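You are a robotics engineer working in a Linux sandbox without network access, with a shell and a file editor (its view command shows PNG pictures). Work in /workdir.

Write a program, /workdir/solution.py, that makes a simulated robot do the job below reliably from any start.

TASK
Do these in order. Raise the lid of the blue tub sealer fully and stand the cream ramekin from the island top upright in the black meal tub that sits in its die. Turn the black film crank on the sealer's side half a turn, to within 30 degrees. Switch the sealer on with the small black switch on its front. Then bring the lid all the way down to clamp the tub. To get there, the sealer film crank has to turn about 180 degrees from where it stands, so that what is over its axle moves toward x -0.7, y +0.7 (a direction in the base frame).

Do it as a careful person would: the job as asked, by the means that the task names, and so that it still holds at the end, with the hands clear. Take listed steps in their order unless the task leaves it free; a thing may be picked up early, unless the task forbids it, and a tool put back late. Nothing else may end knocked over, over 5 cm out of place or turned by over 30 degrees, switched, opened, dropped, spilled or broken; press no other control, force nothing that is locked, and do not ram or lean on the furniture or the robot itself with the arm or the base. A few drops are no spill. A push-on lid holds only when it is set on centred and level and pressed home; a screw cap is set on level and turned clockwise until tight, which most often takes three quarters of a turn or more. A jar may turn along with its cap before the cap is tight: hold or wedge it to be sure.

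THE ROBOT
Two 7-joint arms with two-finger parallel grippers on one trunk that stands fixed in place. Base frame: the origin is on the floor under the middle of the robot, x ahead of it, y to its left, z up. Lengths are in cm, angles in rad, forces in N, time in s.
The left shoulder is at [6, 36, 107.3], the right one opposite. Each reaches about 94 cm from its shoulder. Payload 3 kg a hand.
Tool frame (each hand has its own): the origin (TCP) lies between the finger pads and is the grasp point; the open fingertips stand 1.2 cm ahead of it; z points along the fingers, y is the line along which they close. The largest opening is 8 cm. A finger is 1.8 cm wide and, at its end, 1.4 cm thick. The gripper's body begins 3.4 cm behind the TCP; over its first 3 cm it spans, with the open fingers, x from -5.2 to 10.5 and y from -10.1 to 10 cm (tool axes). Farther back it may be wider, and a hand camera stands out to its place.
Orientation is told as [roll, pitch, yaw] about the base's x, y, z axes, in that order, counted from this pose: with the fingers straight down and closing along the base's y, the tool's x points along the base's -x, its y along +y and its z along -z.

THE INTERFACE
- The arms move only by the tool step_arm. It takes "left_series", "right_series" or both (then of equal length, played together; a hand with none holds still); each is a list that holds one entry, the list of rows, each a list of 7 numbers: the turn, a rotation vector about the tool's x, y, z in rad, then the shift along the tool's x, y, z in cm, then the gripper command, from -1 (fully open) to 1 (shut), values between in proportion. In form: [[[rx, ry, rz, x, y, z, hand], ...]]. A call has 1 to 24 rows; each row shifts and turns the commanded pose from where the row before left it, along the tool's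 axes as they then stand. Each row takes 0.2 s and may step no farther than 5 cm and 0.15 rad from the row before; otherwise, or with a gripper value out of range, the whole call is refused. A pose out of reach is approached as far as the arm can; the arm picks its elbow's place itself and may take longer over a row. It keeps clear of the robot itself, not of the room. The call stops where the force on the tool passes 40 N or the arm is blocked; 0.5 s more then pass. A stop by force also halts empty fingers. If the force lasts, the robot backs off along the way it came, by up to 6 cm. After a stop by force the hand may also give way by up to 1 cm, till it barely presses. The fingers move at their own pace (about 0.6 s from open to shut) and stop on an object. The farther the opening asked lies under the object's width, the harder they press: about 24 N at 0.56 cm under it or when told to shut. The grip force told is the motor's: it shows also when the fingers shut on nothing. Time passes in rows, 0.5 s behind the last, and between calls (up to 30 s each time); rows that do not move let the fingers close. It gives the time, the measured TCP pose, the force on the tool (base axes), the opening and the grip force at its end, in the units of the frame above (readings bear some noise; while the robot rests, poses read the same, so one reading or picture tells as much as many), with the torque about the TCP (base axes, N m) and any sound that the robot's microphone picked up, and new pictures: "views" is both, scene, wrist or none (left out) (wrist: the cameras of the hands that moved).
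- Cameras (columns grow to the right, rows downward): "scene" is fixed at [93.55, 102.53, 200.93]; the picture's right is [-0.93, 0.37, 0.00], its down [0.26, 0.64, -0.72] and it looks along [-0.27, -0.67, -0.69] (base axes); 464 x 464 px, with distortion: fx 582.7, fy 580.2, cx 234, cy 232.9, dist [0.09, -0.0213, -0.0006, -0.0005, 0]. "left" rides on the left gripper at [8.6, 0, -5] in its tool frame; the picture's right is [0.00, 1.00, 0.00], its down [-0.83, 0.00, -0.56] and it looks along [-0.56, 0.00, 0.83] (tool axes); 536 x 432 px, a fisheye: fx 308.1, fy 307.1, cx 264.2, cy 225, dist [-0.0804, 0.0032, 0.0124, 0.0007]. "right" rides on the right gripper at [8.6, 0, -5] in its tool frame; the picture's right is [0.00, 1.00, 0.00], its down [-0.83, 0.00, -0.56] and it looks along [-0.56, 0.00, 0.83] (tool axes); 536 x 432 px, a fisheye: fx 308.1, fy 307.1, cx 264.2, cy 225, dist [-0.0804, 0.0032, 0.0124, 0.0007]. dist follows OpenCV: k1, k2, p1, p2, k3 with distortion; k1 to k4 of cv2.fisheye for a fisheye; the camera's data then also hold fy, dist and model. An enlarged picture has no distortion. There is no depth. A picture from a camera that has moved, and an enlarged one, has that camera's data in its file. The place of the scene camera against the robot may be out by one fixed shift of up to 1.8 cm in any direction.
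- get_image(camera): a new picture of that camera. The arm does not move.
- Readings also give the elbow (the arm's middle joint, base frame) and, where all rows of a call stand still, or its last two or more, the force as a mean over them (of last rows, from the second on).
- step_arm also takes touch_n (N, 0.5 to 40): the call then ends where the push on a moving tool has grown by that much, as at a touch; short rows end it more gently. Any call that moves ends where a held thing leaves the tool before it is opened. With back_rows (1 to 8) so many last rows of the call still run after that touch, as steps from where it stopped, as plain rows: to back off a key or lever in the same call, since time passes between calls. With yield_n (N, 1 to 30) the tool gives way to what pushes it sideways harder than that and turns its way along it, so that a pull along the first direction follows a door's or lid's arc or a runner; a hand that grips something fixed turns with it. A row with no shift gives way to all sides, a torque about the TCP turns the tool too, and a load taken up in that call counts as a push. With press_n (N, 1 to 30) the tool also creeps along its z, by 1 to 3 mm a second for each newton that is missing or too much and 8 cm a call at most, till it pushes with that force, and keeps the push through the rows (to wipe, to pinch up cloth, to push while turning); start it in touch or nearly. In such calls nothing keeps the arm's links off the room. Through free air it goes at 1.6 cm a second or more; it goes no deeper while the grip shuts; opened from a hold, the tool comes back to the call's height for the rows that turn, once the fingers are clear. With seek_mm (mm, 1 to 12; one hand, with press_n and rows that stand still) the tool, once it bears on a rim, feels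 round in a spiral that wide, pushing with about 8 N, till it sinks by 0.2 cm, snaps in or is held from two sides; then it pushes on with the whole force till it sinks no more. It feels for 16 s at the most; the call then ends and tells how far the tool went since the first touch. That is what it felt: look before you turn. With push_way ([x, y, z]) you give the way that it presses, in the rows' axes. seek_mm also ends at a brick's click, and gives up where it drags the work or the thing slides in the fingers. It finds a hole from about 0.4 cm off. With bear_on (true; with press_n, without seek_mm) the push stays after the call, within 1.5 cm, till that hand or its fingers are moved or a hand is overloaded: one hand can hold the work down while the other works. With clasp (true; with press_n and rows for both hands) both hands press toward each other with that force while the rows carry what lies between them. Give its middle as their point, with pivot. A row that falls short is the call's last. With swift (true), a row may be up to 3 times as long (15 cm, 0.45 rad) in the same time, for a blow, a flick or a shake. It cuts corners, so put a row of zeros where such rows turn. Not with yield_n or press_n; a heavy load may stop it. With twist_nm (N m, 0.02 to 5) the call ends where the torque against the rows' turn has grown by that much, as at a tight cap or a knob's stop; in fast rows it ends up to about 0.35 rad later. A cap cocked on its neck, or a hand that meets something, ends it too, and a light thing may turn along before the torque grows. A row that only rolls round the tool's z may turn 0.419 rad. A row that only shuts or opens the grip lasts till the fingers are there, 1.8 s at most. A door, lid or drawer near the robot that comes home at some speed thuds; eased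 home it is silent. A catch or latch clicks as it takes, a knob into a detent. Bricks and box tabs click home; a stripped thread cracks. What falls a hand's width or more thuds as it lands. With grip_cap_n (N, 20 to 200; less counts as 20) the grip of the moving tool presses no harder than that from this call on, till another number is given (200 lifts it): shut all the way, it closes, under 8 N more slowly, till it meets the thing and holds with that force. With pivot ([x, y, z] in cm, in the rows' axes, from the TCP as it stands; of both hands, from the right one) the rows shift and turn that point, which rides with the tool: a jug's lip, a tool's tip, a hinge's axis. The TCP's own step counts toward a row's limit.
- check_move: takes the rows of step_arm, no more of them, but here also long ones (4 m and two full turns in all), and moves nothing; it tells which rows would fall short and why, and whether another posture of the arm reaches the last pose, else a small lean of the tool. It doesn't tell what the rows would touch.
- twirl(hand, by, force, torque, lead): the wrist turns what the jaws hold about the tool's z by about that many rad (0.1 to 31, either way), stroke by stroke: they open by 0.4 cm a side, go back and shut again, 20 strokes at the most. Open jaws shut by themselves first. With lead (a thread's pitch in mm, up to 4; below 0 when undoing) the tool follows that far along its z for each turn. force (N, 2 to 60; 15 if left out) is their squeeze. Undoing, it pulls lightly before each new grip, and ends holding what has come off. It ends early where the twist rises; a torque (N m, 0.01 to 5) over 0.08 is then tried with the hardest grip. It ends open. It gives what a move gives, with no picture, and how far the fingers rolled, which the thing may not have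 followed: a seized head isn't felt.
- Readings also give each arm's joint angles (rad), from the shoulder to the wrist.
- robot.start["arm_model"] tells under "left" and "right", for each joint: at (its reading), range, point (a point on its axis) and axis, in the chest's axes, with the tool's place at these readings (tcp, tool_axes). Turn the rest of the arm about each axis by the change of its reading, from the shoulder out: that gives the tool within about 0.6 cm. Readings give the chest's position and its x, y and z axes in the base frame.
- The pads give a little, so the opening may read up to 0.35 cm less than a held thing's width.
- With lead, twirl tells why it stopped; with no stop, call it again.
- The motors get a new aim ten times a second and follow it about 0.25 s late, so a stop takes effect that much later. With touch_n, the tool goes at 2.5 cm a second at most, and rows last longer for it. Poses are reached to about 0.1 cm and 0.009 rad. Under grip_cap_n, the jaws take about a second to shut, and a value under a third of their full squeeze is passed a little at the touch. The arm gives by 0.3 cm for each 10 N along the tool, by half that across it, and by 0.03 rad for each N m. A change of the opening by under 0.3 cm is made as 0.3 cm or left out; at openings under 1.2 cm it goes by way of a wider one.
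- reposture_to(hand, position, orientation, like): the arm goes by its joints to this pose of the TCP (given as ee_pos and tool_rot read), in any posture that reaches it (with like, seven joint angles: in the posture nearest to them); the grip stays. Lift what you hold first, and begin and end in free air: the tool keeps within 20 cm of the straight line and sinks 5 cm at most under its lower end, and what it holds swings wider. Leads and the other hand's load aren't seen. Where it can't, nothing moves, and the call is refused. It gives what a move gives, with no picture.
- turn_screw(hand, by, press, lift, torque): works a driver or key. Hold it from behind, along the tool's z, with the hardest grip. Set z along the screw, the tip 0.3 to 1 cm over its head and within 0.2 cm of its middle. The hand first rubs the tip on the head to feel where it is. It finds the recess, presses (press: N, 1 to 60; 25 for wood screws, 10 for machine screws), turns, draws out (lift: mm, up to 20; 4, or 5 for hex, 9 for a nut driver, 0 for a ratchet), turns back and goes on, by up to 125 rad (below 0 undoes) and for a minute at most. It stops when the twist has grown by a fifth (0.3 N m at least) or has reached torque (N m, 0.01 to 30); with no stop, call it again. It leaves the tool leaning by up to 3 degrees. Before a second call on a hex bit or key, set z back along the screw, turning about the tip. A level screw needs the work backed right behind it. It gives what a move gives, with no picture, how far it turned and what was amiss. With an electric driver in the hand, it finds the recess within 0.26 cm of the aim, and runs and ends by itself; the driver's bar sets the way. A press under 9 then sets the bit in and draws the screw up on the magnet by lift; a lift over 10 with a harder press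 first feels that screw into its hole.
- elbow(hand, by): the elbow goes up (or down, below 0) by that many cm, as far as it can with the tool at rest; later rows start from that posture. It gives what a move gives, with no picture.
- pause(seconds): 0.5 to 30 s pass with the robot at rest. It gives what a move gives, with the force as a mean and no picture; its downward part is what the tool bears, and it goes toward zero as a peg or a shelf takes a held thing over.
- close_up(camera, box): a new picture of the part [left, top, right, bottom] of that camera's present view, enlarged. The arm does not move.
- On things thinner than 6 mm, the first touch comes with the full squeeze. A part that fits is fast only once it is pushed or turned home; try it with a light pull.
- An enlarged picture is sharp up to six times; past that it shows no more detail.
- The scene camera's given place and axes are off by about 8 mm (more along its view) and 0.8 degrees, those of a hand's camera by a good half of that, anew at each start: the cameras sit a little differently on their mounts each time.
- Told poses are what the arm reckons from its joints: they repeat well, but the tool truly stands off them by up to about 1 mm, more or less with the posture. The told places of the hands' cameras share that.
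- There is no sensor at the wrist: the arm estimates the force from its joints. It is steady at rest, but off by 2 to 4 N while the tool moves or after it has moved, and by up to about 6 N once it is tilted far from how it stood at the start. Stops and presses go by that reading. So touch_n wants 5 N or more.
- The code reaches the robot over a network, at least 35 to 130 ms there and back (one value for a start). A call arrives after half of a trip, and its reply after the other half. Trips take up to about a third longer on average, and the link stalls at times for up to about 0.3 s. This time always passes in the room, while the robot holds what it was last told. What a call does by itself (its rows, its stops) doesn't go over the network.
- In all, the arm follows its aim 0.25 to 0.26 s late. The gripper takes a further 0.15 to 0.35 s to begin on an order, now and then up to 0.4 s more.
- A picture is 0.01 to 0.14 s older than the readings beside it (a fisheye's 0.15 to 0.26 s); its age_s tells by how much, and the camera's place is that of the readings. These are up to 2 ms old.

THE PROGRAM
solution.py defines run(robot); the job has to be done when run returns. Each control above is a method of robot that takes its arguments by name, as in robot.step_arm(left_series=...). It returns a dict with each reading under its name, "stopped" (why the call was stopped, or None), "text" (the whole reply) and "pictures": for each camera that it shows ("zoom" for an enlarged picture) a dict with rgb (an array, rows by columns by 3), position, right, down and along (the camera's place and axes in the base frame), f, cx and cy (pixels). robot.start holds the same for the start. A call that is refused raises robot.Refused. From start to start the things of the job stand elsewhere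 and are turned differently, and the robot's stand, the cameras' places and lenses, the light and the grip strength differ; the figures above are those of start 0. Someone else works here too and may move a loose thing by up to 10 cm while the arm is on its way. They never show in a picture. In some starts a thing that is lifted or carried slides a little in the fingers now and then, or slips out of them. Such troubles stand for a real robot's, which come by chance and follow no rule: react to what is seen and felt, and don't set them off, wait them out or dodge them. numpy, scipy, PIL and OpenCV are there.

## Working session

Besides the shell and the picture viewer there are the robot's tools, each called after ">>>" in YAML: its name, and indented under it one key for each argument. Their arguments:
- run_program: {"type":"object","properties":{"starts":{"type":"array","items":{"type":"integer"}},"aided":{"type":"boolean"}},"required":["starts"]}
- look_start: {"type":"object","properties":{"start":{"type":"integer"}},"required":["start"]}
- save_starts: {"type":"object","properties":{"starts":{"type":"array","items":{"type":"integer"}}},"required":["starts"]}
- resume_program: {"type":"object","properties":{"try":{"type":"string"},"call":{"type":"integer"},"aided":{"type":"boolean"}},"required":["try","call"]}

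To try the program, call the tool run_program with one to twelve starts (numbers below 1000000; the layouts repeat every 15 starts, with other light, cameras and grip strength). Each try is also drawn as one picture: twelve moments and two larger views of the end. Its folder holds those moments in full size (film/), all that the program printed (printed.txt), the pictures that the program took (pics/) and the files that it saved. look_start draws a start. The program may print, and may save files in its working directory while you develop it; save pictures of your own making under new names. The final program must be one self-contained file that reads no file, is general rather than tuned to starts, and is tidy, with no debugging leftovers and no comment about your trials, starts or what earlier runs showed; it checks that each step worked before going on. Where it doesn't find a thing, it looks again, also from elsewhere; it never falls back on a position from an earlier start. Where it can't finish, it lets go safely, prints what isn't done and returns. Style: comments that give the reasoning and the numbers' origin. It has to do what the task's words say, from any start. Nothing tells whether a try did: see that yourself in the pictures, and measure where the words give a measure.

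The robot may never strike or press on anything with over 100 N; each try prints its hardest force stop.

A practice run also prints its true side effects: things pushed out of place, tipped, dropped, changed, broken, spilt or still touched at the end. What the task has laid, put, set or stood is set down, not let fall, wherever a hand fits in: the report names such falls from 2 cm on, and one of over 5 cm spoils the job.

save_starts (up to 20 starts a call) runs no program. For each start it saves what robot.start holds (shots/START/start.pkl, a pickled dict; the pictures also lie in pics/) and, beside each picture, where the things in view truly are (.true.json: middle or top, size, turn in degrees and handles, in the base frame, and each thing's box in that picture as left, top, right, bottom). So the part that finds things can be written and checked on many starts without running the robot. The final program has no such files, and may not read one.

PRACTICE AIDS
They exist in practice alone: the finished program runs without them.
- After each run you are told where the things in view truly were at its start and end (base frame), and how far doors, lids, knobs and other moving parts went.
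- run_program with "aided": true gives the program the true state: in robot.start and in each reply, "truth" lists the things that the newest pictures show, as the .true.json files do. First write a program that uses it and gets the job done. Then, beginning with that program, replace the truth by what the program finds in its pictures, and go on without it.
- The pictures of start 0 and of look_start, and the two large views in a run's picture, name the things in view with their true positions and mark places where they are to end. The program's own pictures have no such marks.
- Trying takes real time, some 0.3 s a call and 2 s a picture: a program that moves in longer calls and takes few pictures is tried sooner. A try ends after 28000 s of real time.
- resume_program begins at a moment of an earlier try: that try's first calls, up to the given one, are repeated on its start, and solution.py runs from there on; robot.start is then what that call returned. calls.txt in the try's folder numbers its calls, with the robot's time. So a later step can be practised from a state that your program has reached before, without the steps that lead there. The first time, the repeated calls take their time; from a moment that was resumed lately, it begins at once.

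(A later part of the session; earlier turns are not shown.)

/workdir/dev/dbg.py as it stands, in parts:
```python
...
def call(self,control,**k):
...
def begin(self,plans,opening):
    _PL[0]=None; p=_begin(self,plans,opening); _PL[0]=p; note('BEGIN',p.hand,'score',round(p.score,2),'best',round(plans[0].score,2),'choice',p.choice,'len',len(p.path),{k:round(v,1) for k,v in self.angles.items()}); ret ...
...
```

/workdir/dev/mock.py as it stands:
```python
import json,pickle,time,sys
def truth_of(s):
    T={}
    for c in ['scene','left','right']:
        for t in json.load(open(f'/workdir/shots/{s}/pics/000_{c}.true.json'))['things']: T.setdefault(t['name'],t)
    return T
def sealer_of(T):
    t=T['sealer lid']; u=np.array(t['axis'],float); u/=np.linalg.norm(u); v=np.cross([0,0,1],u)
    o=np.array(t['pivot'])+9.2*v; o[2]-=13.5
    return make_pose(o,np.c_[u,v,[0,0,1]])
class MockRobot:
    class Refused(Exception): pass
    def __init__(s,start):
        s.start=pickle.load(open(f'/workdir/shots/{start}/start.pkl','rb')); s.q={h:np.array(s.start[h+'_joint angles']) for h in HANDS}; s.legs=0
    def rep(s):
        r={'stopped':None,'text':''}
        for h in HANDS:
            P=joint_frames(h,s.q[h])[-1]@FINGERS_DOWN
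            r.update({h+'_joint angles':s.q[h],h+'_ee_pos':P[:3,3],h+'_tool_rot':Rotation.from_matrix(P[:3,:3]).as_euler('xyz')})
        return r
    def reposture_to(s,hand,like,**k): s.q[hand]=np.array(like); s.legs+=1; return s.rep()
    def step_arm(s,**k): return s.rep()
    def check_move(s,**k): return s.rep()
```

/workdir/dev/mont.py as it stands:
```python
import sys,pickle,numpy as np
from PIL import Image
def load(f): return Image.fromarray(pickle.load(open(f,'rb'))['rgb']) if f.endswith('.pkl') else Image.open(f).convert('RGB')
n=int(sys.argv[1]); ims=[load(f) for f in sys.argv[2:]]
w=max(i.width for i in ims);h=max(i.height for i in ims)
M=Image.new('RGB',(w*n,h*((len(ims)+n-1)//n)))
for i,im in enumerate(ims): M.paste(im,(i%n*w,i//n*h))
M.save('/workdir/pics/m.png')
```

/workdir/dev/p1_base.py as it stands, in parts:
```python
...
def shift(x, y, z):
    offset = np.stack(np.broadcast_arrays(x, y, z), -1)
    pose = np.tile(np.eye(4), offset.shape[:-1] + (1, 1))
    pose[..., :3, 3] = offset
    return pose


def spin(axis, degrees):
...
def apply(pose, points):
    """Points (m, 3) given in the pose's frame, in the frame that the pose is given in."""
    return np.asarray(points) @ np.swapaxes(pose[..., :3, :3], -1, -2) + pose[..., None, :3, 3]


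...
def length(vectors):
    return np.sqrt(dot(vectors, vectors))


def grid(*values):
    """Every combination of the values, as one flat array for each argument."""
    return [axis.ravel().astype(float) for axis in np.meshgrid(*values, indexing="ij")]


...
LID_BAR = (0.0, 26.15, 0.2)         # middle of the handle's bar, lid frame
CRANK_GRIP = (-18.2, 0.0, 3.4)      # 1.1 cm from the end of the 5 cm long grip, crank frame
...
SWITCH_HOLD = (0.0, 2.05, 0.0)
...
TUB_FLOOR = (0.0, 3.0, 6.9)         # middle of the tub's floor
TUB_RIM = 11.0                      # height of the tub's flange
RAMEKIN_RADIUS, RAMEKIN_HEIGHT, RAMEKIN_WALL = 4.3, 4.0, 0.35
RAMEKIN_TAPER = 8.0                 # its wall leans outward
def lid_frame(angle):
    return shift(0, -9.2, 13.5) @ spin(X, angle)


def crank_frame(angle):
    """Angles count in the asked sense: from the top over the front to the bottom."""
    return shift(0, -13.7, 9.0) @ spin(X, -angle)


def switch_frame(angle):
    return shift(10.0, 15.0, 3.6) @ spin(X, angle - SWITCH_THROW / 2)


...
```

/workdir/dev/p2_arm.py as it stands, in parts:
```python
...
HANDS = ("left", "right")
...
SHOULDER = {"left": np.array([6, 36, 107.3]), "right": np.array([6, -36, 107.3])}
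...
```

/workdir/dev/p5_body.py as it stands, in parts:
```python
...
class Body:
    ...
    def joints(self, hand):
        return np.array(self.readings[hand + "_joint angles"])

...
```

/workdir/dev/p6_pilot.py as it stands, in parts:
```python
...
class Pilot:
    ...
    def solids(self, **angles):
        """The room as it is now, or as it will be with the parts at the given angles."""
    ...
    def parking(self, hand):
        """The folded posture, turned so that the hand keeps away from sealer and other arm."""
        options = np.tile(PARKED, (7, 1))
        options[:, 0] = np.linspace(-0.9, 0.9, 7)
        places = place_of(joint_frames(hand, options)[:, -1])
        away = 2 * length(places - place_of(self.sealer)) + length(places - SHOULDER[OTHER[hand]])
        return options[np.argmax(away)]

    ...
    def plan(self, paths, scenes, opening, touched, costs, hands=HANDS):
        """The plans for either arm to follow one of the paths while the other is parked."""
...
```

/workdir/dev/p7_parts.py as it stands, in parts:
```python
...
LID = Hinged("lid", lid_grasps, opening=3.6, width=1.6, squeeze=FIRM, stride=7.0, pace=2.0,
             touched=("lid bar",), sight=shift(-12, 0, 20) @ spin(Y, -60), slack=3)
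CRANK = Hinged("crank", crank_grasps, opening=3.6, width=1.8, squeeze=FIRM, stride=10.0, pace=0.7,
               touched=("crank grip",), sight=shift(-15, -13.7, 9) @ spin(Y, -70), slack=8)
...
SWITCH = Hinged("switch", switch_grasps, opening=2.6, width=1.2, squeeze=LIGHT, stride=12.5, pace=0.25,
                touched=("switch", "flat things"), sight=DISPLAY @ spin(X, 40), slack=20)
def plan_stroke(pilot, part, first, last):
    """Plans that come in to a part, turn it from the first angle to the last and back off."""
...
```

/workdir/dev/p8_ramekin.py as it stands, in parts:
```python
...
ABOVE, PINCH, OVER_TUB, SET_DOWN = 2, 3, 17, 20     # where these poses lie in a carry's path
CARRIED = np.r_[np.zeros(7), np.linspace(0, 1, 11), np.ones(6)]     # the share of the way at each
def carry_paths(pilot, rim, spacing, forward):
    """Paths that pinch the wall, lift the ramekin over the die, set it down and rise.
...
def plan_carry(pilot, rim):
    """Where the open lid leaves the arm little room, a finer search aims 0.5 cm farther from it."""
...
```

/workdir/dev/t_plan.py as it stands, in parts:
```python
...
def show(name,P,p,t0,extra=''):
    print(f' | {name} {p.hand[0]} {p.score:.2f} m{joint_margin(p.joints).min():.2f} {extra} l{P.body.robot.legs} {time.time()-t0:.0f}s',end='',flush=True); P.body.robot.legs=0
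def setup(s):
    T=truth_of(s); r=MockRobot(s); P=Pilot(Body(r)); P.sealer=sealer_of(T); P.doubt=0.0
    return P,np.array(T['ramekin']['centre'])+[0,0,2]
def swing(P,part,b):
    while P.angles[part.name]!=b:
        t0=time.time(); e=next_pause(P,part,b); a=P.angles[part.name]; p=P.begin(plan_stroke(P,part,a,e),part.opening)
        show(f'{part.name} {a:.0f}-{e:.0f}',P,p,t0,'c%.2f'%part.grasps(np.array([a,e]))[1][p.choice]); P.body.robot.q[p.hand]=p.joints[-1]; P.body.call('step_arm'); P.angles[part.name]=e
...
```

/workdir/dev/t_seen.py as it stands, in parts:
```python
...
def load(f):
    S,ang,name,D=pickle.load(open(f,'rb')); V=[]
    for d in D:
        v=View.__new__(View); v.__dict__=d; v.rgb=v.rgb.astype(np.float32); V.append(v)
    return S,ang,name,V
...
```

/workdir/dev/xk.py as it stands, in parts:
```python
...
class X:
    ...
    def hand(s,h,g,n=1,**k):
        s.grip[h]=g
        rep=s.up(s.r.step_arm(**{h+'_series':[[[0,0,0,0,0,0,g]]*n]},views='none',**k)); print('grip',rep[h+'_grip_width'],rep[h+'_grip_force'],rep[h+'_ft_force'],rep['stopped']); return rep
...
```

```bash
cd /workdir/dev && cat > t_sweep.py <<'E'
from t_plan import *
def stand(yaw,bx,by):
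    S=spin(Z,yaw); S[:3,3]=-S[:3,:3]@[bx,by,0]; S[2,3]=88; return S
def ok(S,r):
    pts=[(apply(S@lid_frame(3),[LID_BAR])[0],78),(apply(S@lid_frame(85),[LID_BAR])[0],92),(apply(S@crank_frame(0),[CRANK_GRIP])[0],85),(apply(S,[(10,17,3)])[0],83)]
    if not all(30<min(length(p-SHOULDER[h]) for h in HANDS)<m for p,m in pts): return False
    return any(max(length(p-SHOULDER[h]) for p in apply(S,[TUB_FLOOR,(*r,2)]))<86 for h in HANDS)
def cases():
    rng=np.random.default_rng(1); out=[]
    C=[(yaw,x,y) for yaw in (-45,0,45) for x in (-71,-76,-81) for y in range(-40,75,5)]+[(yaw,x,y) for yaw in (-45,-90,-135) for x in range(-46,30,10) for y in (-45,-50,-55)]
    for i in rng.permutation(len(C)):
        for _ in range(5):
            r=(rng.uniform(-15.5,6),rng.uniform(20,45))
            if ok(stand(*C[i]),r): out.append((C[i],r)); break
    return out
def make(c,r):
    P,_=setup('1'); P.sealer=stand(*c)
    for h in HANDS: P.body.robot.q[h]=P.parking(h)
    P.body.call('step_arm'); return P,apply(P.sealer,[(*r,4)])[0]
if __name__=='__main__':
  C=cases(); print(len(C))
  for i,(c,r) in list(enumerate(C))[int(sys.argv[1]):int(sys.argv[2]):2]:
    P,rim=make(c,r); print('\n',i,c,np.round(r),end='')
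    def carry_():
        t0=time.time(); p=P.begin(plan_carry(P,rim),2.4); show('carry',P,p,t0); P.body.robot.q[p.hand]=p.joints[-1]; P.body.call('step_arm'); P.loaded=True
    for n,f in enumerate((lambda:swing(P,LID,85),carry_,lambda:swing(P,CRANK,180),lambda:swing(P,SWITCH,50),lambda:swing(P,LID,0))):
        try: f()
        except Failure as e:
            print('   FAIL',n,e,end=''); P.angles['lid']=85; P.loaded=n>0
  print()
E
export OMP_NUM_THREADS=1 OPENBLAS_NUM_THREADS=1
(python t_sweep.py 0 60 > o1.txt 2>&1 &) ; timeout 560 python t_sweep.py 1 60 > o2.txt 2>&1; sleep 10; cat o1.txt o2.txt | sed -E 's/ m[0-9.]+//g; s/ c[0-9.]+//g; s/ +l[0-9]+ [0-9]+s//g'
```

```text
157

 0 (45, -71, -5) [-9. 39.] | lid 3-85 l 2.61 | carry l 2.46 | crank 0-90 r 2.34 | crank 90-180 r 2.28 | switch 0-50 l 2.46 | lid 85-0 l 2.51
 2 (-135, 24, -45) [ 4. 20.]   FAIL 0 neither arm reaches the lid   FAIL 1 found no clear way for either arm | crank 0-180 l 2.20   FAIL 3 neither arm reaches the switch   FAIL 4 neither arm reaches the lid
 4 (-90, -16, -55) [-5. 23.] | lid 3-85 r 1.76   FAIL 1 found no clear way for either arm | crank 0-180 l 2.04   FAIL 3 neither arm reaches the switch | lid 85-0 r 1.68
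 6 (0, -71, 50) [-4. 31.] | lid 3-85 r 2.45 | carry r 2.71/workdir/solution.py:731: UserWarning: Gimbal lock detected. Setting third angle to zero since it is not possible to uniquely determine all angles.
  reply = getattr(self.robot, control)(**arguments)
 | crank 0-180 r 1.95 | switch 0-50 r 2.35 | lid 85-0 r 2.54
 8 (45, -76, 15) [-10.  27.] | lid 3-85 l 2.38 | carry l 2.60 | crank 0-180 l 2.11 | switch 0-50 l 2.51 | lid 85-0 l 2.43
 10 (0, -71, 55) [-1. 24.] | lid 3-85 r 2.01 | carry r 2.67 | crank 0-180 r 2.12 | switch 0-50 r 2.34 | lid 85-0 r 2.16
 12 (-45, -71, 70) [ 5. 36.] | lid 3-44 r 2.61 | lid 44-85 r 2.60 | carry r 2.66 | crank 0-45 r 1.09 | crank 45-79 r 2.21 | crank 79-104 r 1.99 | crank 104-161 r 0.73 | crank 161-175 r 1.11 | crank 175-180 r 0.90 | switch 0-50 r 2.43 | lid 85-42 r 2.52 | lid 42-0 r 2.67
 14 (0, -76, 50) [-3. 22.] | lid 3-85 r 1.94 | carry r 2.62 | crank 0-180 r 1.93 | switch 0-50 r 2.12 | lid 85-42 r 2.61 | lid 42-0 r 2.75
 16 (-45, -81, 25) [-2. 25.] | lid 3-85 r 2.63 | carry r 2.72 | crank 0-90 r 1.72 | crank 90-135 r 2.12 | crank 135-180 r 1.96 | switch 0-50 r 2.47 | lid 85-0 r 2.61
 18 (0, -71, 5) [-4. 32.] | lid 3-44 l 2.62 | lid 44-85 l 2.43 | carry l 2.69 | crank 0-180 l 1.92 | switch 0-50 l 2.51 | lid 85-42 l 2.43 | lid 42-0 l 2.69
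 20 (-45, -76, -10) [-15.  41.] | lid 3-85 r 2.24 | carry r 2.47 | crank 0-90 l 1.97 | crank 90-180 l 1.94   FAIL 3 neither arm reaches the switch | lid 85-0 r 2.18
 22 (0, -76, 65) [-8. 34.] | lid 3-85 r 1.85 | carry r 2.66 | crank 0-180 r 2.02 | switch 0-50 r 2.22 | lid 85-42 r 2.49 | lid 42-0 r 2.68
 24 (45, -71, 5) [ 0. 42.] | lid 3-85 l 2.56 | carry l 2.52 | crank 0-180 l 1.87 | switch 0-50 l 2.49 | lid 85-0 l 2.48
 26 (-90, -26, -45) [-6. 30.] | lid 3-85 r 1.87 | carry r 0.63 | crank 0-180 r 1.99 | switch 0-50 r 1.59 | lid 85-0 r 1.91
 28 (-135, 14, -45) [-4. 31.]   FAIL 0 neither arm reaches the lid   FAIL 1 found no clear way for either arm | crank 0-180 l 2.19   FAIL 3 neither arm reaches the switch   FAIL 4 neither arm reaches the lid
 30 (-45, -71, -15) [-12.  38.] | lid 3-85 r 2.12 | carry r 2.43 | crank 0-135 l 2.27 | crank 135-180 l 2.58   FAIL 3 neither arm reaches the switch | lid 85-0 r 2.11
 32 (0, -71, 35) [-3. 39.] | lid 3-85 r 2.56 | carry r 2.72 | crank 0-135 r 1.97 | crank 135-180 r 2.22 | switch 0-50 r 2.27 | lid 85-0 r 2.56
 34 (-90, 14, -50) [-5. 30.] | lid 3-85 l 2.00   FAIL 1 found no clear way for either arm | crank 0-180 l 2.00 | switch 0-50 l 1.34 | lid 85-0 l 1.87
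 36 (-45, -81, 60) [ 4. 38.] | lid 3-85 r 1.93 | carry r 2.71 | crank 0-45 r 2.27 | crank 45-79 r 2.59 | crank 79-129 r 2.21 | crank 129-180 r 2.23 | switch 0-50 r 2.56 | lid 85-42 r 2.57 | lid 42-0 r 2.69
 38 (45, -71, -15) [-13.  43.] | lid 3-85 l 2.64 | carry l 2.35 | crank 0-90 r 1.83 | crank 90-180 r 1.99 | switch 0-50 l 2.48 | lid 85-0 l 2.59
 40 (-45, -81, 65) [ 2. 28.] | lid 3-44 r 2.62 | lid 44-85 r 2.57 | carry r 2.73 | crank 0-45 r 2.13 | crank 45-112 r 1.86 | crank 112-180 r 1.80 | switch 0-50 r 2.48 | lid 85-42 r 2.52 | lid 42-0 r 2.69
 42 (-45, -71, 60) [-11.  24.] | lid 3-85 r 2.11 | carry r 2.62 | crank 0-45 r 2.12 | crank 45-79 r 2.49 | crank 79-104 r 2.48 | crank 104-142 r 2.20 | crank 142-180 r 1.81 | switch 0-50 r 2.45 | lid 85-0 r 2.07
 44 (45, -76, 30) [ 4. 43.] | lid 3-44 l 2.60 | lid 44-85 l 2.55 | carry l 2.60 | crank 0-180 l 1.91 | switch 0-50 l 2.46 | lid 85-42 l 2.48 | lid 42-0 l 2.64
 46 (45, -71, 35) [-5. 22.] | lid 3-44 l 2.59 | lid 44-85 l 2.49 | carry l 2.62 | crank 0-90 l 2.50 | crank 90-180 l 2.40 | switch 0-50 l 2.52 | lid 85-42 l 2.47 | lid 42-0 l 2.65
 48 (45, -71, 50) [-8. 26.] | lid 3-44 l 2.50 | lid 44-85 l 1.85 | carry l 2.61 | crank 0-180 r 2.12 | switch 0-50 l 2.52 | lid 85-64 l 2.08 | lid 64-32 l 2.56 | lid 32-0 l 2.63
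 50 (-45, -36, -50) [ 1. 26.] | lid 3-85 l 2.44 | carry l 2.16 | crank 0-135 r 2.05 | crank 135-180 r 1.96 | switch 0-50 l 1.85 | lid 85-0 l 2.39
 52 (-90, 14, -55) [-8. 27.] | lid 3-85 l 1.73   FAIL 1 found no clear way for either arm | crank 0-180 l 2.16   FAIL 3 neither arm reaches the switch | lid 85-21 l 2.03 | lid 21-0 l 1.96
 54 (45, -81, -15) [-0. 21.] | lid 3-85 l 2.62 | carry l 2.74 | crank 0-135 r 2.19 | crank 135-180 r 2.54 | switch 0-50 l 2.50 | lid 85-0 l 2.60
 56 (0, -71, -35) [-14.  42.] | lid 3-85 l 2.59 | carry l 2.62 | crank 0-180 r 1.95 | switch 0-50 l 2.32 | lid 85-0 l 2.57
 58 (-45, -76, 45) [-14.  36.] | lid 3-85 r 2.50 | carry r 2.60 | crank 0-45 r 2.34 | crank 45-112 r 2.30 | crank 112-180 r 2.19157

 1 (45, -81, -20) [-6. 25.] | lid 3-85 l 2.64 | carry l 2.63 | crank 0-90 l 1.60 | crank 90-135 l 1.89 | crank 135-180 r 1.98 | switch 0-50 l 2.51 | lid 85-0 l 2.60
 3 (45, -81, 5) [-9. 45.] | lid 3-85 l 2.52 | carry l 2.60 | crank 0-180 l 1.95 | switch 0-50 l 2.51 | lid 85-0 l 2.42
 5 (-45, -81, 55) [-11.  34.] | lid 3-85 r 2.42 | carry r 2.62 | crank 0-90 r 1.76 | crank 90-180 r 1.81 | switch 0-50 r 2.45 | lid 85-0 r 2.44
 7 (-45, -71, 65) [-3. 27.] | lid 3-44 r 2.58 | lid 44-85 r 2.49 | carry r 2.67 | crank 0-45 r 1.86 | crank 45-79 r 2.42 | crank 79-104 r 2.47 | crank 104-142 r 1.84 | crank 142-161 r 1.89 | crank 161-180 r 2.10 | switch 0-50 r 2.46 | lid 85-42 r 2.54 | lid 42-0 r 2.71
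 9 (45, -76, 45) [-13.  39.] | lid 3-44 l 2.52 | lid 44-85 l 2.18 | carry l 2.58/workdir/solution.py:731: UserWarning: Gimbal lock detected. Setting third angle to zero since it is not possible to uniquely determine all angles.
  reply = getattr(self.robot, control)(**arguments)
 | crank 0-180 r 1.91 | switch 0-50 l 2.53 | lid 85-42 l 2.02 | lid 42-0 l 2.57
 11 (45, -81, -40) [-15.  22.] | lid 3-85 l 2.49 | carry l 2.03 | crank 0-45 l 1.76 | crank 45-79 l 2.04 | crank 79-104 l 1.66 | crank 104-142 l 1.13 | crank 142-180 l 1.34 | switch 0-50 l 2.38 | lid 85-0 l 2.55
 13 (45, -81, -10) [ 5. 29.] | lid 3-85 l 2.61 | carry l 2.71 | crank 0-180 r 1.80 | switch 0-50 l 2.49 | lid 85-0 l 2.61
 15 (-90, -46, -55) [-14.  25.] | lid 3-85 r 1.74 | carry r 2.40 | crank 0-180 r 1.99   FAIL 3 neither arm reaches the switch | lid 85-21 r 2.07 | lid 21-0 r 1.85
 17 (-135, 14, -55) [-10.  32.]   FAIL 0 neither arm reaches the lid   FAIL 1 found no clear way for either arm | crank 0-180 l 2.18   FAIL 3 neither arm reaches the switch   FAIL 4 neither arm reaches the lid
 19 (-45, -76, 60) [-4. 25.] | lid 3-85 r 2.16 | carry r 2.64 | crank 0-45 r 2.24 | crank 45-112 r 2.28 | crank 112-146 r 2.36 | crank 146-180 r 2.33 | switch 0-50 r 2.52 | lid 85-0 r 2.12
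 21 (-45, -71, 30) [-1. 25.] | lid 3-85 r 2.64 | carry r 2.66 | crank 0-45 r 1.99 | crank 45-79 r 2.05 | crank 79-129 r 1.62 | crank 129-155 r 1.88 | crank 155-180 r 1.81 | switch 0-50 r 2.44 | lid 85-0 r 2.59
 23 (0, -76, -20) [-11.  45.] | lid 3-44 l 2.65 | lid 44-85 l 2.69 | carry l 2.65 | crank 0-180 l 2.13 | switch 0-50 l 2.27 | lid 85-42 l 2.63 | lid 42-0 l 2.78
 25 (-45, -81, 0) [-14.  37.] | lid 3-85 r 2.49 | carry r 2.69 | crank 0-45 r 2.04 | crank 45-112 r 1.34 | crank 112-146 r 1.47 | crank 146-180 r 1.48 | switch 0-50 r 2.06 | lid 85-0 r 2.44
 27 (45, -81, -5) [-13.  38.] | lid 3-85 l 2.60 | carry l 2.64 | crank 0-90 l 2.44 | crank 90-180 r 2.34 | switch 0-50 l 2.50 | lid 85-0 l 2.59
 29 (-45, -76, 25) [ 4. 41.] | lid 3-85 r 2.65 | carry r 2.66 | crank 0-90 r 1.39 | crank 90-135 r 1.68 | crank 135-158 r 1.67 | crank 158-180 r 1.65 | switch 0-50 r 2.46 | lid 85-0 r 2.60
 31 (0, -76, -5) [-6. 27.] | lid 3-44 l 2.66 | lid 44-85 l 2.49 | carry l 2.68 | crank 0-180 l 2.17 | switch 0-50 l 2.35 | lid 85-42 l 2.48 | lid 42-0 l 2.70
 33 (-45, -71, 55) [-9. 26.] | lid 3-85 r 2.30 | carry r 2.60 | crank 0-45 r 2.16 | crank 45-112 r 1.95 | crank 112-146 r 2.17 | crank 146-180 r 2.18 | switch 0-50 r 2.30 | lid 85-0 r 2.26
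 35 (-45, -81, 45) [ 2. 43.] | lid 3-85 r 2.51 | carry r 2.67 | crank 0-90 r 2.39 | crank 90-180 r 2.45 | switch 0-50 r 2.53 | lid 85-0 r 2.57
 37 (-90, 4, -50) [-5. 26.] | lid 3-85 l 1.83   FAIL 1 found no clear way for either arm | crank 0-135 l 1.96 | crank 135-180 l 2.46   FAIL 3 neither arm reaches the switch | lid 85-0 l 1.71
 39 (0, -76, 55) [ 1. 24.] | lid 3-85 r 1.94 | carry r 2.64 | crank 0-180 r 2.12 | switch 0-50 r 2.18 | lid 85-42 r 2.60 | lid 42-0 r 2.73
 41 (0, -76, 40) [-2. 29.] | lid 3-85 r 2.54 | carry r 2.70 | crank 0-90 r 2.37 | crank 90-180 r 2.30 | switch 0-50 r 1.54 | lid 85-0 r 2.54
 43 (-45, -81, -10) [-7. 32.] | lid 3-85 r 2.14 | carry r 2.54 | crank 0-90 l 1.96 | crank 90-135 l 2.31 | crank 135-180 l 2.45   FAIL 3 neither arm reaches the switch | lid 85-0 r 2.14
 45 (0, -71, -20) [-3. 33.] | lid 3-85 l 2.51 | carry l 2.68 | crank 0-180 l 2.11 | switch 0-50 l 2.43 | lid 85-0 l 2.50
 47 (45, -81, 10) [ 4. 44.] | lid 3-85 l 2.47 | carry l 2.65 | crank 0-180 l 2.09 | switch 0-50 l 2.54 | lid 85-0 l 2.49
 49 (-45, -81, -15) [-13.  31.] | lid 3-85 r 1.83 | carry r 2.54 | crank 0-135 l 2.25 | crank 135-180 l 2.56   FAIL 3 neither arm reaches the switch | lid 85-0 r 1.84
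 51 (0, -71, -15) [-9. 44.] | lid 3-44 l 2.68 | lid 44-85 l 2.67 | carry l 2.59 | crank 0-180 l 2.17 | switch 0-50 l 2.44 | lid 85-42 l 2.61 | lid 42-0 l 2.76
 53 (0, -71, 45) [-14.  28.] | lid 3-85 r 2.48 | carry r 2.66 | crank 0-90 r 2.31 | crank 90-180 r 2.19 | switch 0-50 r 2.38 | lid 85-0 r 2.54
 55 (-45, -76, -20) [-7. 24.] | lid 3-85 r 1.85 | carry r 2.51 | crank 0-135 l 2.24 | crank 135-180 l 2.63   FAIL 3 neither arm reaches the switch | lid 85-0 r 1.88
 57 (-135, 4, -50) [ 3. 32.]   FAIL 0 neither arm reaches the lid   FAIL 1 found no clear way for either arm | crank 0-180 l 2.17   FAIL 3 neither arm reaches the switch   FAIL 4 neither arm reaches the lid
 59 (45, -76, -15) [ 1. 24.] | lid 3-85 l 2.64 | carry l 2.67 | crank 0-180 r 1.77 | switch 0-50 l 2.49 | lid 85-0 l 2.64
```

```bash
cd /workdir/dev && cat > t_sw2.py <<'E'
from t_sweep import *
import warnings; warnings.simplefilter('ignore')
C=[(-90,x,-45) for x in range(-46,30,5)]+[(-90,x,-50) for x in range(-46,30,10)]+[(-45,x,-45) for x in range(-56,0,10)]
for c in C[int(sys.argv[1])::2]:
    r=(-10,30); P,rim=make(c,r); print(c,'ok' if ok(P.sealer,r) else '--',end=' ')
    def sc(pl): return f'{pl[0].hand[0]}{pl[0].score:.2f}' if pl else '-'
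    print('lid',sc(plan_stroke(P,LID,3,44)),sc(plan_stroke(P,LID,44,85)),end=' ')
    P.angles['lid']=85; solids=P.solids(); del solids['ramekin']
    paths,costs=carry_paths(P,rim,10,0.5); T=("flat things", "die", "tub flange")
    for name,sl in (('pick',slice(0,7)),('put',slice(17,None))):
        print(name,*[sc(P.plan(paths[:,sl],[solids]*paths[0,sl].shape[0],2.6,T,costs,[h])) for h in HANDS],end=' ')
    print('all',sc(plan_carry(P,rim)),end=' '); P.loaded=True
    print('sw',sc(plan_stroke(P,SWITCH,0,50)),flush=True)
E
export OMP_NUM_THREADS=1 OPENBLAS_NUM_THREADS=1
(python t_sw2.py 0 > o1.txt 2>&1 &) ; timeout 560 python t_sw2.py 1 > o2.txt 2>&1; sleep 15; sort -t, -k1,1 -k3,3 -k2,2n o1.txt o2.txt
```

```text
(-45, -56, -45) -- lid l1.67 l1.93 pick l2.78 - put l1.68 - all l1.72 sw -
(-45, -46, -45) -- lid l2.38 l2.60 pick l2.80 - put l2.30 - all l2.23 sw -
(-45, -26, -45) -- lid l2.64 l2.69 pick l2.81 - put l2.51 - all l2.45 sw l2.47
(-45, -6, -45) -- lid l2.65 l2.71 pick l2.77 - put l2.18 - all l2.25 sw l2.46
(-45, -16, -45) -- lid l2.66 l2.70 pick l2.79 - put l2.49 - all l2.45 sw l2.47
(-45, -36, -45) ok lid l2.61 l2.70 pick l2.81 - put l2.53 - all l2.52 sw l2.30
(-90, 14, -45) -- lid l2.14 l2.55 pick l2.80 - put - - all - sw l2.41
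(-90, 4, -45) -- lid l2.15 r2.52 pick l2.80 - put l1.23 - all l1.08 sw l2.23
(-90, 9, -45) -- lid l2.16 l2.52 pick l2.80 - put - - all - sw l2.39
(-90, 29, -45) -- lid l2.19 l2.54 pick l2.78 - put l1.59 - all - sw l1.54
(-90, 24, -45) -- lid l2.20 l2.53 pick l2.79 - put l1.43 - all - sw l2.02
(-90, 19, -45) -- lid l2.21 l2.55 pick l2.80 - put l1.25 - all - sw l2.36
(-90, -41, -45) -- lid r2.15 r2.53 pick - r2.78 put - r2.57 all r2.42 sw -
(-90, -46, -45) -- lid r2.20 r2.54 pick - r2.78 put - r2.61 all r2.50 sw -
(-90, -6, -45) ok lid l2.07 r2.53 pick l2.79 - put l1.53 - all l1.56 sw r1.99
(-90, -1, -45) ok lid l2.12 l2.49 pick l2.80 - put l1.47 - all l1.29 sw r1.91
(-90, -11, -45) ok lid r2.10 r2.54 pick l2.78 - put l1.55 - all l1.54 sw r2.07
(-90, -36, -45) ok lid r2.15 r2.53 pick - r2.76 put - r2.48 all r2.08 sw -
(-90, -16, -45) ok lid r2.15 r2.56 pick l2.77 - put l1.50 r1.26 all l1.46 sw r1.60
(-90, -31, -45) ok lid r2.18 r2.53 pick - r2.72 put - r2.25 all r2.22 sw -
(-90, -21, -45) ok lid r2.19 r2.54 pick l2.75 - put l1.39 r1.24 all - sw r1.54
(-90, -26, -45) ok lid r2.20 r2.54 pick l2.14 r2.11 put - r1.85 all r1.91 sw r1.54
(-90, 4, -50) ok lid l1.91 l2.47 pick l2.79 - put - - all - sw -
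(-90, 14, -50) ok lid l2.07 l2.46 pick l2.79 - put - - all - sw l1.41
(-90, 24, -50) ok lid l2.08 l2.50 pick l2.79 - put l1.22 - all - sw l1.20
(-90, -6, -50) ok lid r1.90 r2.48 pick l2.77 - put - - all - sw -
(-90, -36, -50) ok lid r2.05 r2.49 pick - r2.77 put - r2.36 all r2.16 sw -
(-90, -16, -50) ok lid r2.06 r2.45 pick l2.72 - put - r1.25 all - sw r1.33
(-90, -46, -50) ok lid r2.06 r2.49 pick - r2.77 put - r2.56 all r2.35 sw -
(-90, -26, -50) ok lid r2.08 r2.49 pick - - put - r1.80 all r1.20 sw -
```

```bash
cd /workdir/dev && cat > t_sw3.py <<'E'
from t_sweep import *
import warnings; warnings.simplefilter('ignore')
def sg(angles):
    pitch, slant, yaw, flip = grid(range(30, 111, 4), range(-25, 26, 5),[-20,-10,0,10,20], [0, 180])
    hold = spin(X, 90 + pitch) @ spin(Z, 90 + flip) @ spin(X, slant) @ spin(Z,yaw) @ shift(0, 0, -0.5)
    places = apply(switch_frame(angles), [SWITCH_HOLD])[:, 0]
    sg.g=np.c_[pitch,slant,yaw,flip]
    return shift(*places.T) @ hold[:, None], 0.03 * abs(slant)+0.01*abs(yaw)
SW=SWITCH._replace(grasps=sg)
C=[(-90,-16,-45),(-90,-31,-45),(-90,-36,-45),(-90,-46,-45),(-90,4,-50),(-90,-6,-50),(-90,-26,-50),(-90,-16,-55),(-45,-46,-45),(-45,-76,-10),(-45,-71,-15),(-45,-81,-10),(-45,-76,-20),(-45,-71,-5),(-45,-71,0)]
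for c in C[int(sys.argv[1])::2]:
    r=(-10,30); P,rim=make(c,r); print(c,end=' ')
    def sc(pl): return f'{pl[0].hand[0]}{pl[0].score:.2f}' if pl else '-'
    P.loaded=True; P.angles['crank']=180
    for lid in (85,60,45,30):
        P.angles['lid']=lid
        pl=plan_stroke(P,SW,0,50)
        print('| lid',lid,sc(plan_stroke(P,SWITCH,0,50)),sc(pl),sg.g[pl[0].choice] if pl else '',end=' ')
    print(flush=True)
E
export OMP_NUM_THREADS=1 OPENBLAS_NUM_THREADS=1
(python t_sw3.py 0 > o1.txt 2>&1 &) ; timeout 560 python t_sw3.py 1 > o2.txt 2>&1; sleep 15; sort -t, -k1,1 -k3,3 -k2,2n o1.txt o2.txt
```

```text
(-45, -81, -10) | lid 85 - -  | lid 60 - -  | lid 45 - -  | lid 30 - -  
(-45, -76, -10) | lid 85 - r1.23 [ 78.   0. -10. 180.] | lid 60 - r1.23 [ 78.   0. -10. 180.] | lid 45 - -  | lid 30 - -  
(-45, -71, -15) | lid 85 - r1.08 [ 78.   0. -20. 180.] | lid 60 - -  | lid 45 - -  | lid 30 - -  
(-45, -76, -20) | lid 85 - -  | lid 60 - -  | lid 45 - -  | lid 30 - -  
(-45, -46, -45) | lid 85 - -  | lid 60 - -  | lid 45 - -  | lid 30 - -  
(-45, -71, -5) | lid 85 r2.27 r2.21 [ 74.   0.   0. 180.] | lid 60 r2.27 r2.21 [ 74.   0.   0. 180.] | lid 45 r2.27 r2.21 [ 74.   0.   0. 180.] | lid 30 r1.46 r1.63 [ 70.  -5.   0. 180.] 
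(-45, -71, 0) | lid 85 r2.29 r2.22 [ 74.   0.   0. 180.] | lid 60 r2.29 r2.22 [ 74.   0.   0. 180.] | lid 45 r2.29 r2.22 [ 74.   0.   0. 180.] | lid 30 r1.43 r2.04 [ 70.   0. -10. 180.] 
(-90, -36, -45) | lid 85 - -  | lid 60 - -  | lid 45 - -  | lid 30 - -  
(-90, -31, -45) | lid 85 - -  | lid 60 - -  | lid 45 - -  | lid 30 - -  
(-90, -46, -45) | lid 85 - r1.46 [ 74.   0. -20. 180.] | lid 60 - -  | lid 45 - -  | lid 30 - -  
(-90, -16, -45) | lid 85 r1.60 r1.90 [ 74.   0. -10. 180.] | lid 60 - -  | lid 45 - -  | lid 30 - -  
(-90, -26, -50) | lid 85 - -  | lid 60 - -  | lid 45 - -  | lid 30 - -  
(-90, 4, -50) | lid 85 - l1.27 [ 78.  -5.  10. 180.] | lid 60 - -  | lid 45 - -  | lid 30 - -  
(-90, -6, -50) | lid 85 - r1.30 [ 78.   5. -10. 180.] | lid 60 - -  | lid 45 - -  | lid 30 - -  
(-90, -16, -55) | lid 85 - -  | lid 60 - -  | lid 45 - -  | lid 30 - -  
```

```bash
cd /workdir/dev && cat > t_sw4.py <<'E'
from t_sweep import *
import warnings; warnings.simplefilter('ignore')
def cp(pilot, rim, n, LEAN=30,BOW=0,OFF=0,TURN=140,ASK=45,HI=0):
    R=np.random.default_rng(0); U=lambda a:R.uniform(-a,a,n)
    turn,askew,lean,bow,off=U(TURN),U(ASK),U(LEAN),U(BOW),U(OFF); end=R.choice([90,270],n); flip=R.choice([0,180],n); hi=R.uniform(0,HI,n)
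    pick=end+askew-turn
    hold = shift(0, 3.73, 2.7) @ spin(X, -RAMEKIN_TAPER) @ spin(Y, 180 + lean) @ spin(Z, flip)
    start = apply(np.linalg.inv(pilot.sealer), [rim])[0] - (0, 0, RAMEKIN_HEIGHT)
    way = start + CARRIED[:, None] * (np.add(TUB_FLOOR, (0, 0.5, 0)) - start)
    over = np.interp(way[7:OVER_TUB + 1, Y], (17, 25), (TUB_RIM + 3, 4.5))
    height = np.r_[start[Z] + np.array([10.5, 7, 4, 0]), np.linspace(start[Z], over[0], 5)[1:-1],
                   over, TUB_FLOOR[Z] + np.array([4.5, 2.5, 0.7, 3, 6, 10.5])]
    B=4*CARRIED*(1-CARRIED)
    paths = (pilot.sealer @ shift(way[:, X]+bow[:,None]*B+off[:,None]*CARRIED, way[:, Y], height+hi[:,None]*B)
             @ spin(Z, pick[:, None] + turn[:, None] * CARRIED) @ hold[:, None])
    cp.g=np.round(np.c_[turn,askew,lean,bow,off,hi])
    return paths, 0.3 * (lean / 30) ** 2 + 0.15 * (askew / 45) ** 2
C=[((-90,-16,-45),(-8.5,35.8)),((-90,-16,-45),(-15.5,29)),((0,-71,25),(15.2,34.5)),((0,-71,25),(12.3,41.6))]+[(c,(-10,30)) for c in [(-90,-21,-45),(-90,9,-45),(-90,24,-45),(-90,4,-50),(-90,-6,-50),(-90,-16,-50),(-90,-26,-50),(-90,-16,-55)]]
for c,r in C[int(sys.argv[1])::2]:
    P,rim=make(c,r); print(c,r,end=' ')
    def sc(pl): return f'{pl[0].hand[0]}{pl[0].score:.2f}' if pl else '-'
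    P.angles['lid']=85; solids=P.solids(); del solids['ramekin']; T=("flat things", "die", "tub flange")
    for name,k in (('base',{}),('lean',dict(LEAN=50)),('off',dict(OFF=3)),('bow',dict(BOW=15)),('all',dict(LEAN=45,OFF=3,BOW=15,TURN=180,ASK=70))):
        paths,costs=cp(P,rim,6000,**k); pl=P.plan(paths,[solids]*24,2.6,T,costs)
        print('|',name,sc(pl),end=' ')
    print(cp.g[pl[0].choice] if pl else '',flush=True)
E
export OMP_NUM_THREADS=1 OPENBLAS_NUM_THREADS=1
(python t_sw4.py 0 > o1.txt 2>&1 &) ; timeout 560 python t_sw4.py 1 > o2.txt 2>&1; sleep 15; cat o1.txt o2.txt
```

```text
(-90, -16, -45) (-8.5, 35.8) | base l1.18 | lean l1.12 | off l1.17 | bow l1.21 | all l1.04 [-139.   39.  -19.  -10.   -2.    0.]
(0, -71, 25) (15.2, 34.5) | base l0.86 | lean l0.88 | off l2.25 | bow l0.74 | all l1.92 [-48.   3.  16.   2.  -1.   0.]
(-90, -21, -45) (-10, 30) | base l0.70 | lean - | off l0.73 | bow l0.66 | all - 
(-90, 24, -45) (-10, 30) | base - | lean - | off - | bow - | all - 
(-90, -6, -50) (-10, 30) | base - | lean l1.13 | off - | bow - | all - 
(-90, -26, -50) (-10, 30) | base - | lean - | off r1.19 | bow - | all - 
(-90, -16, -45) (-15.5, 29) | base l1.70 | lean l1.53 | off l1.83 | bow l1.56 | all l1.70 [-101.  -20.   25.   -0.   -3.    0.]
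(0, -71, 25) (12.3, 41.6) | base l0.85 | lean l0.88 | off l2.29 | bow l0.78 | all l1.93 [-77.  14.  14.  -6.  -2.   0.]
(-90, 9, -45) (-10, 30) | base l1.05 | lean l1.14 | off l1.02 | bow - | all l0.81 [-46. -33.  21. -14.   2.   0.]
(-90, 4, -50) (-10, 30) | base - | lean - | off - | bow - | all - 
(-90, -16, -50) (-10, 30) | base - | lean l0.95 | off - | bow - | all - 
(-90, -16, -55) (-10, 30) | base - | lean - | off - | bow - | all - 
```

```bash
cd /workdir && python - <<'E'
import json,glob
seen=set()
for f in glob.glob('shots/*/pics/*.true.json'):
    for t in json.load(open(f))['things']:
        if t['name'] in('meal tub','ramekin') and t['name'] not in seen: seen.add(t['name']); print(t)
E
ls runs/020_start72/ runs/020_start72/pics | head -60; grep -n "pic\|STEP" runs/020_start72/log.txt | cut -c1-60 | sed -n 8,22p
```

```text
{'name': 'ramekin', 'centre': [61.7, 5.9, 90.0], 'size': [8.6, 8.6, 4.0], 'yaw': 90.0, 'tilt': 0, 'foot_top_z': [88.0, 92.0], 'box': [361, 308, 404, 349]}
{'name': 'meal tub', 'centre': [83.4, 24.0, 96.7], 'size': [19.0, 14.0, 4.5], 'yaw': 45.0, 'tilt': 0, 'foot_top_z': [94.5, 99.0], 'box': [137, 325, 227, 334]}
runs/020_start72/:
calls.txt
film
film.png
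log.txt
pics
printed.txt
sealer.pkl
seen073.pkl
seen119.pkl
seen135.pkl
seen151.pkl
seen180.pkl
solution.py

runs/020_start72/pics:
000_left.json
000_left.png
000_right.json
000_right.png
000_scene.json
000_scene.png
006_right.json
006_right.png
013_right.json
013_right.png
018_right.json
018_right.png
031_left.json
031_left.png
038_left.json
038_left.png
044_left.json
044_left.png
088_right.json
088_right.png
089_scene.json
089_scene.png
098_left.json
098_left.png
110_right.json
110_right.png
112_right.json
112_right.png
123_right.json
123_right.png
143_right.json
143_right.png
144_scene.json
144_scene.png
161_right.json
161_right.png
162_scene.json
162_scene.png
179_right.json
179_right.png
180_scene.json
180_scene.png
210_right.json
210_right.png
17:STEP raise_lid cpu 5
45:72 pic right [(([ 5.2, 34.1,  1.9]), 0)] {'r lid': 85.0, 
46:73 pic scene [(([ 5.2, 34.1,  1.9]), 0)] {'r lid': 85.0, 
48:STEP load_ramekin cpu 6
50:81 pic left [(([ 5.2, 34.1,  1.9]), 0)] {'r lid': 85.0, '
56:90 pic right [(([ 5.2, 34.1,  1.9]), 0)] {'r lid': 85.0, 
59:92 pic right [(([ 5.2, 34.1,  1.9]), 0)] {'r lid': 85.0, 
69:101 pic right [(([-0.2,  3. ,  8.8]), 0)] {'r lid': 85.0,
71:STEP wind_film cpu 7
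82:118 pic right [(([-0.2,  3. ,  8.8]), 0)] {'r lid': 85.0,
83:119 pic scene [(([-0.2,  3. ,  8.8]), 0)] {'r lid': 85.0,
94:134 pic right [(([-0.2,  3. ,  8.8]), 0)] {'r lid': 85.0,
95:135 pic scene [(([-0.2,  3. ,  8.8]), 0)] {'r lid': 85.0,
97:STEP switch_on cpu 13
108:150 pic right [(([-0.2,  3. ,  8.8]), 0)] {'r lid': 85.0
```

```bash
cd /workdir && python dev/mont.py 2 runs/020_start72/pics/110_right.png runs/020_start72/pics/112_right.png runs/020_start72/pics/123_right.png runs/020_start72/pics/098_left.png
```

```text
(no output)
```

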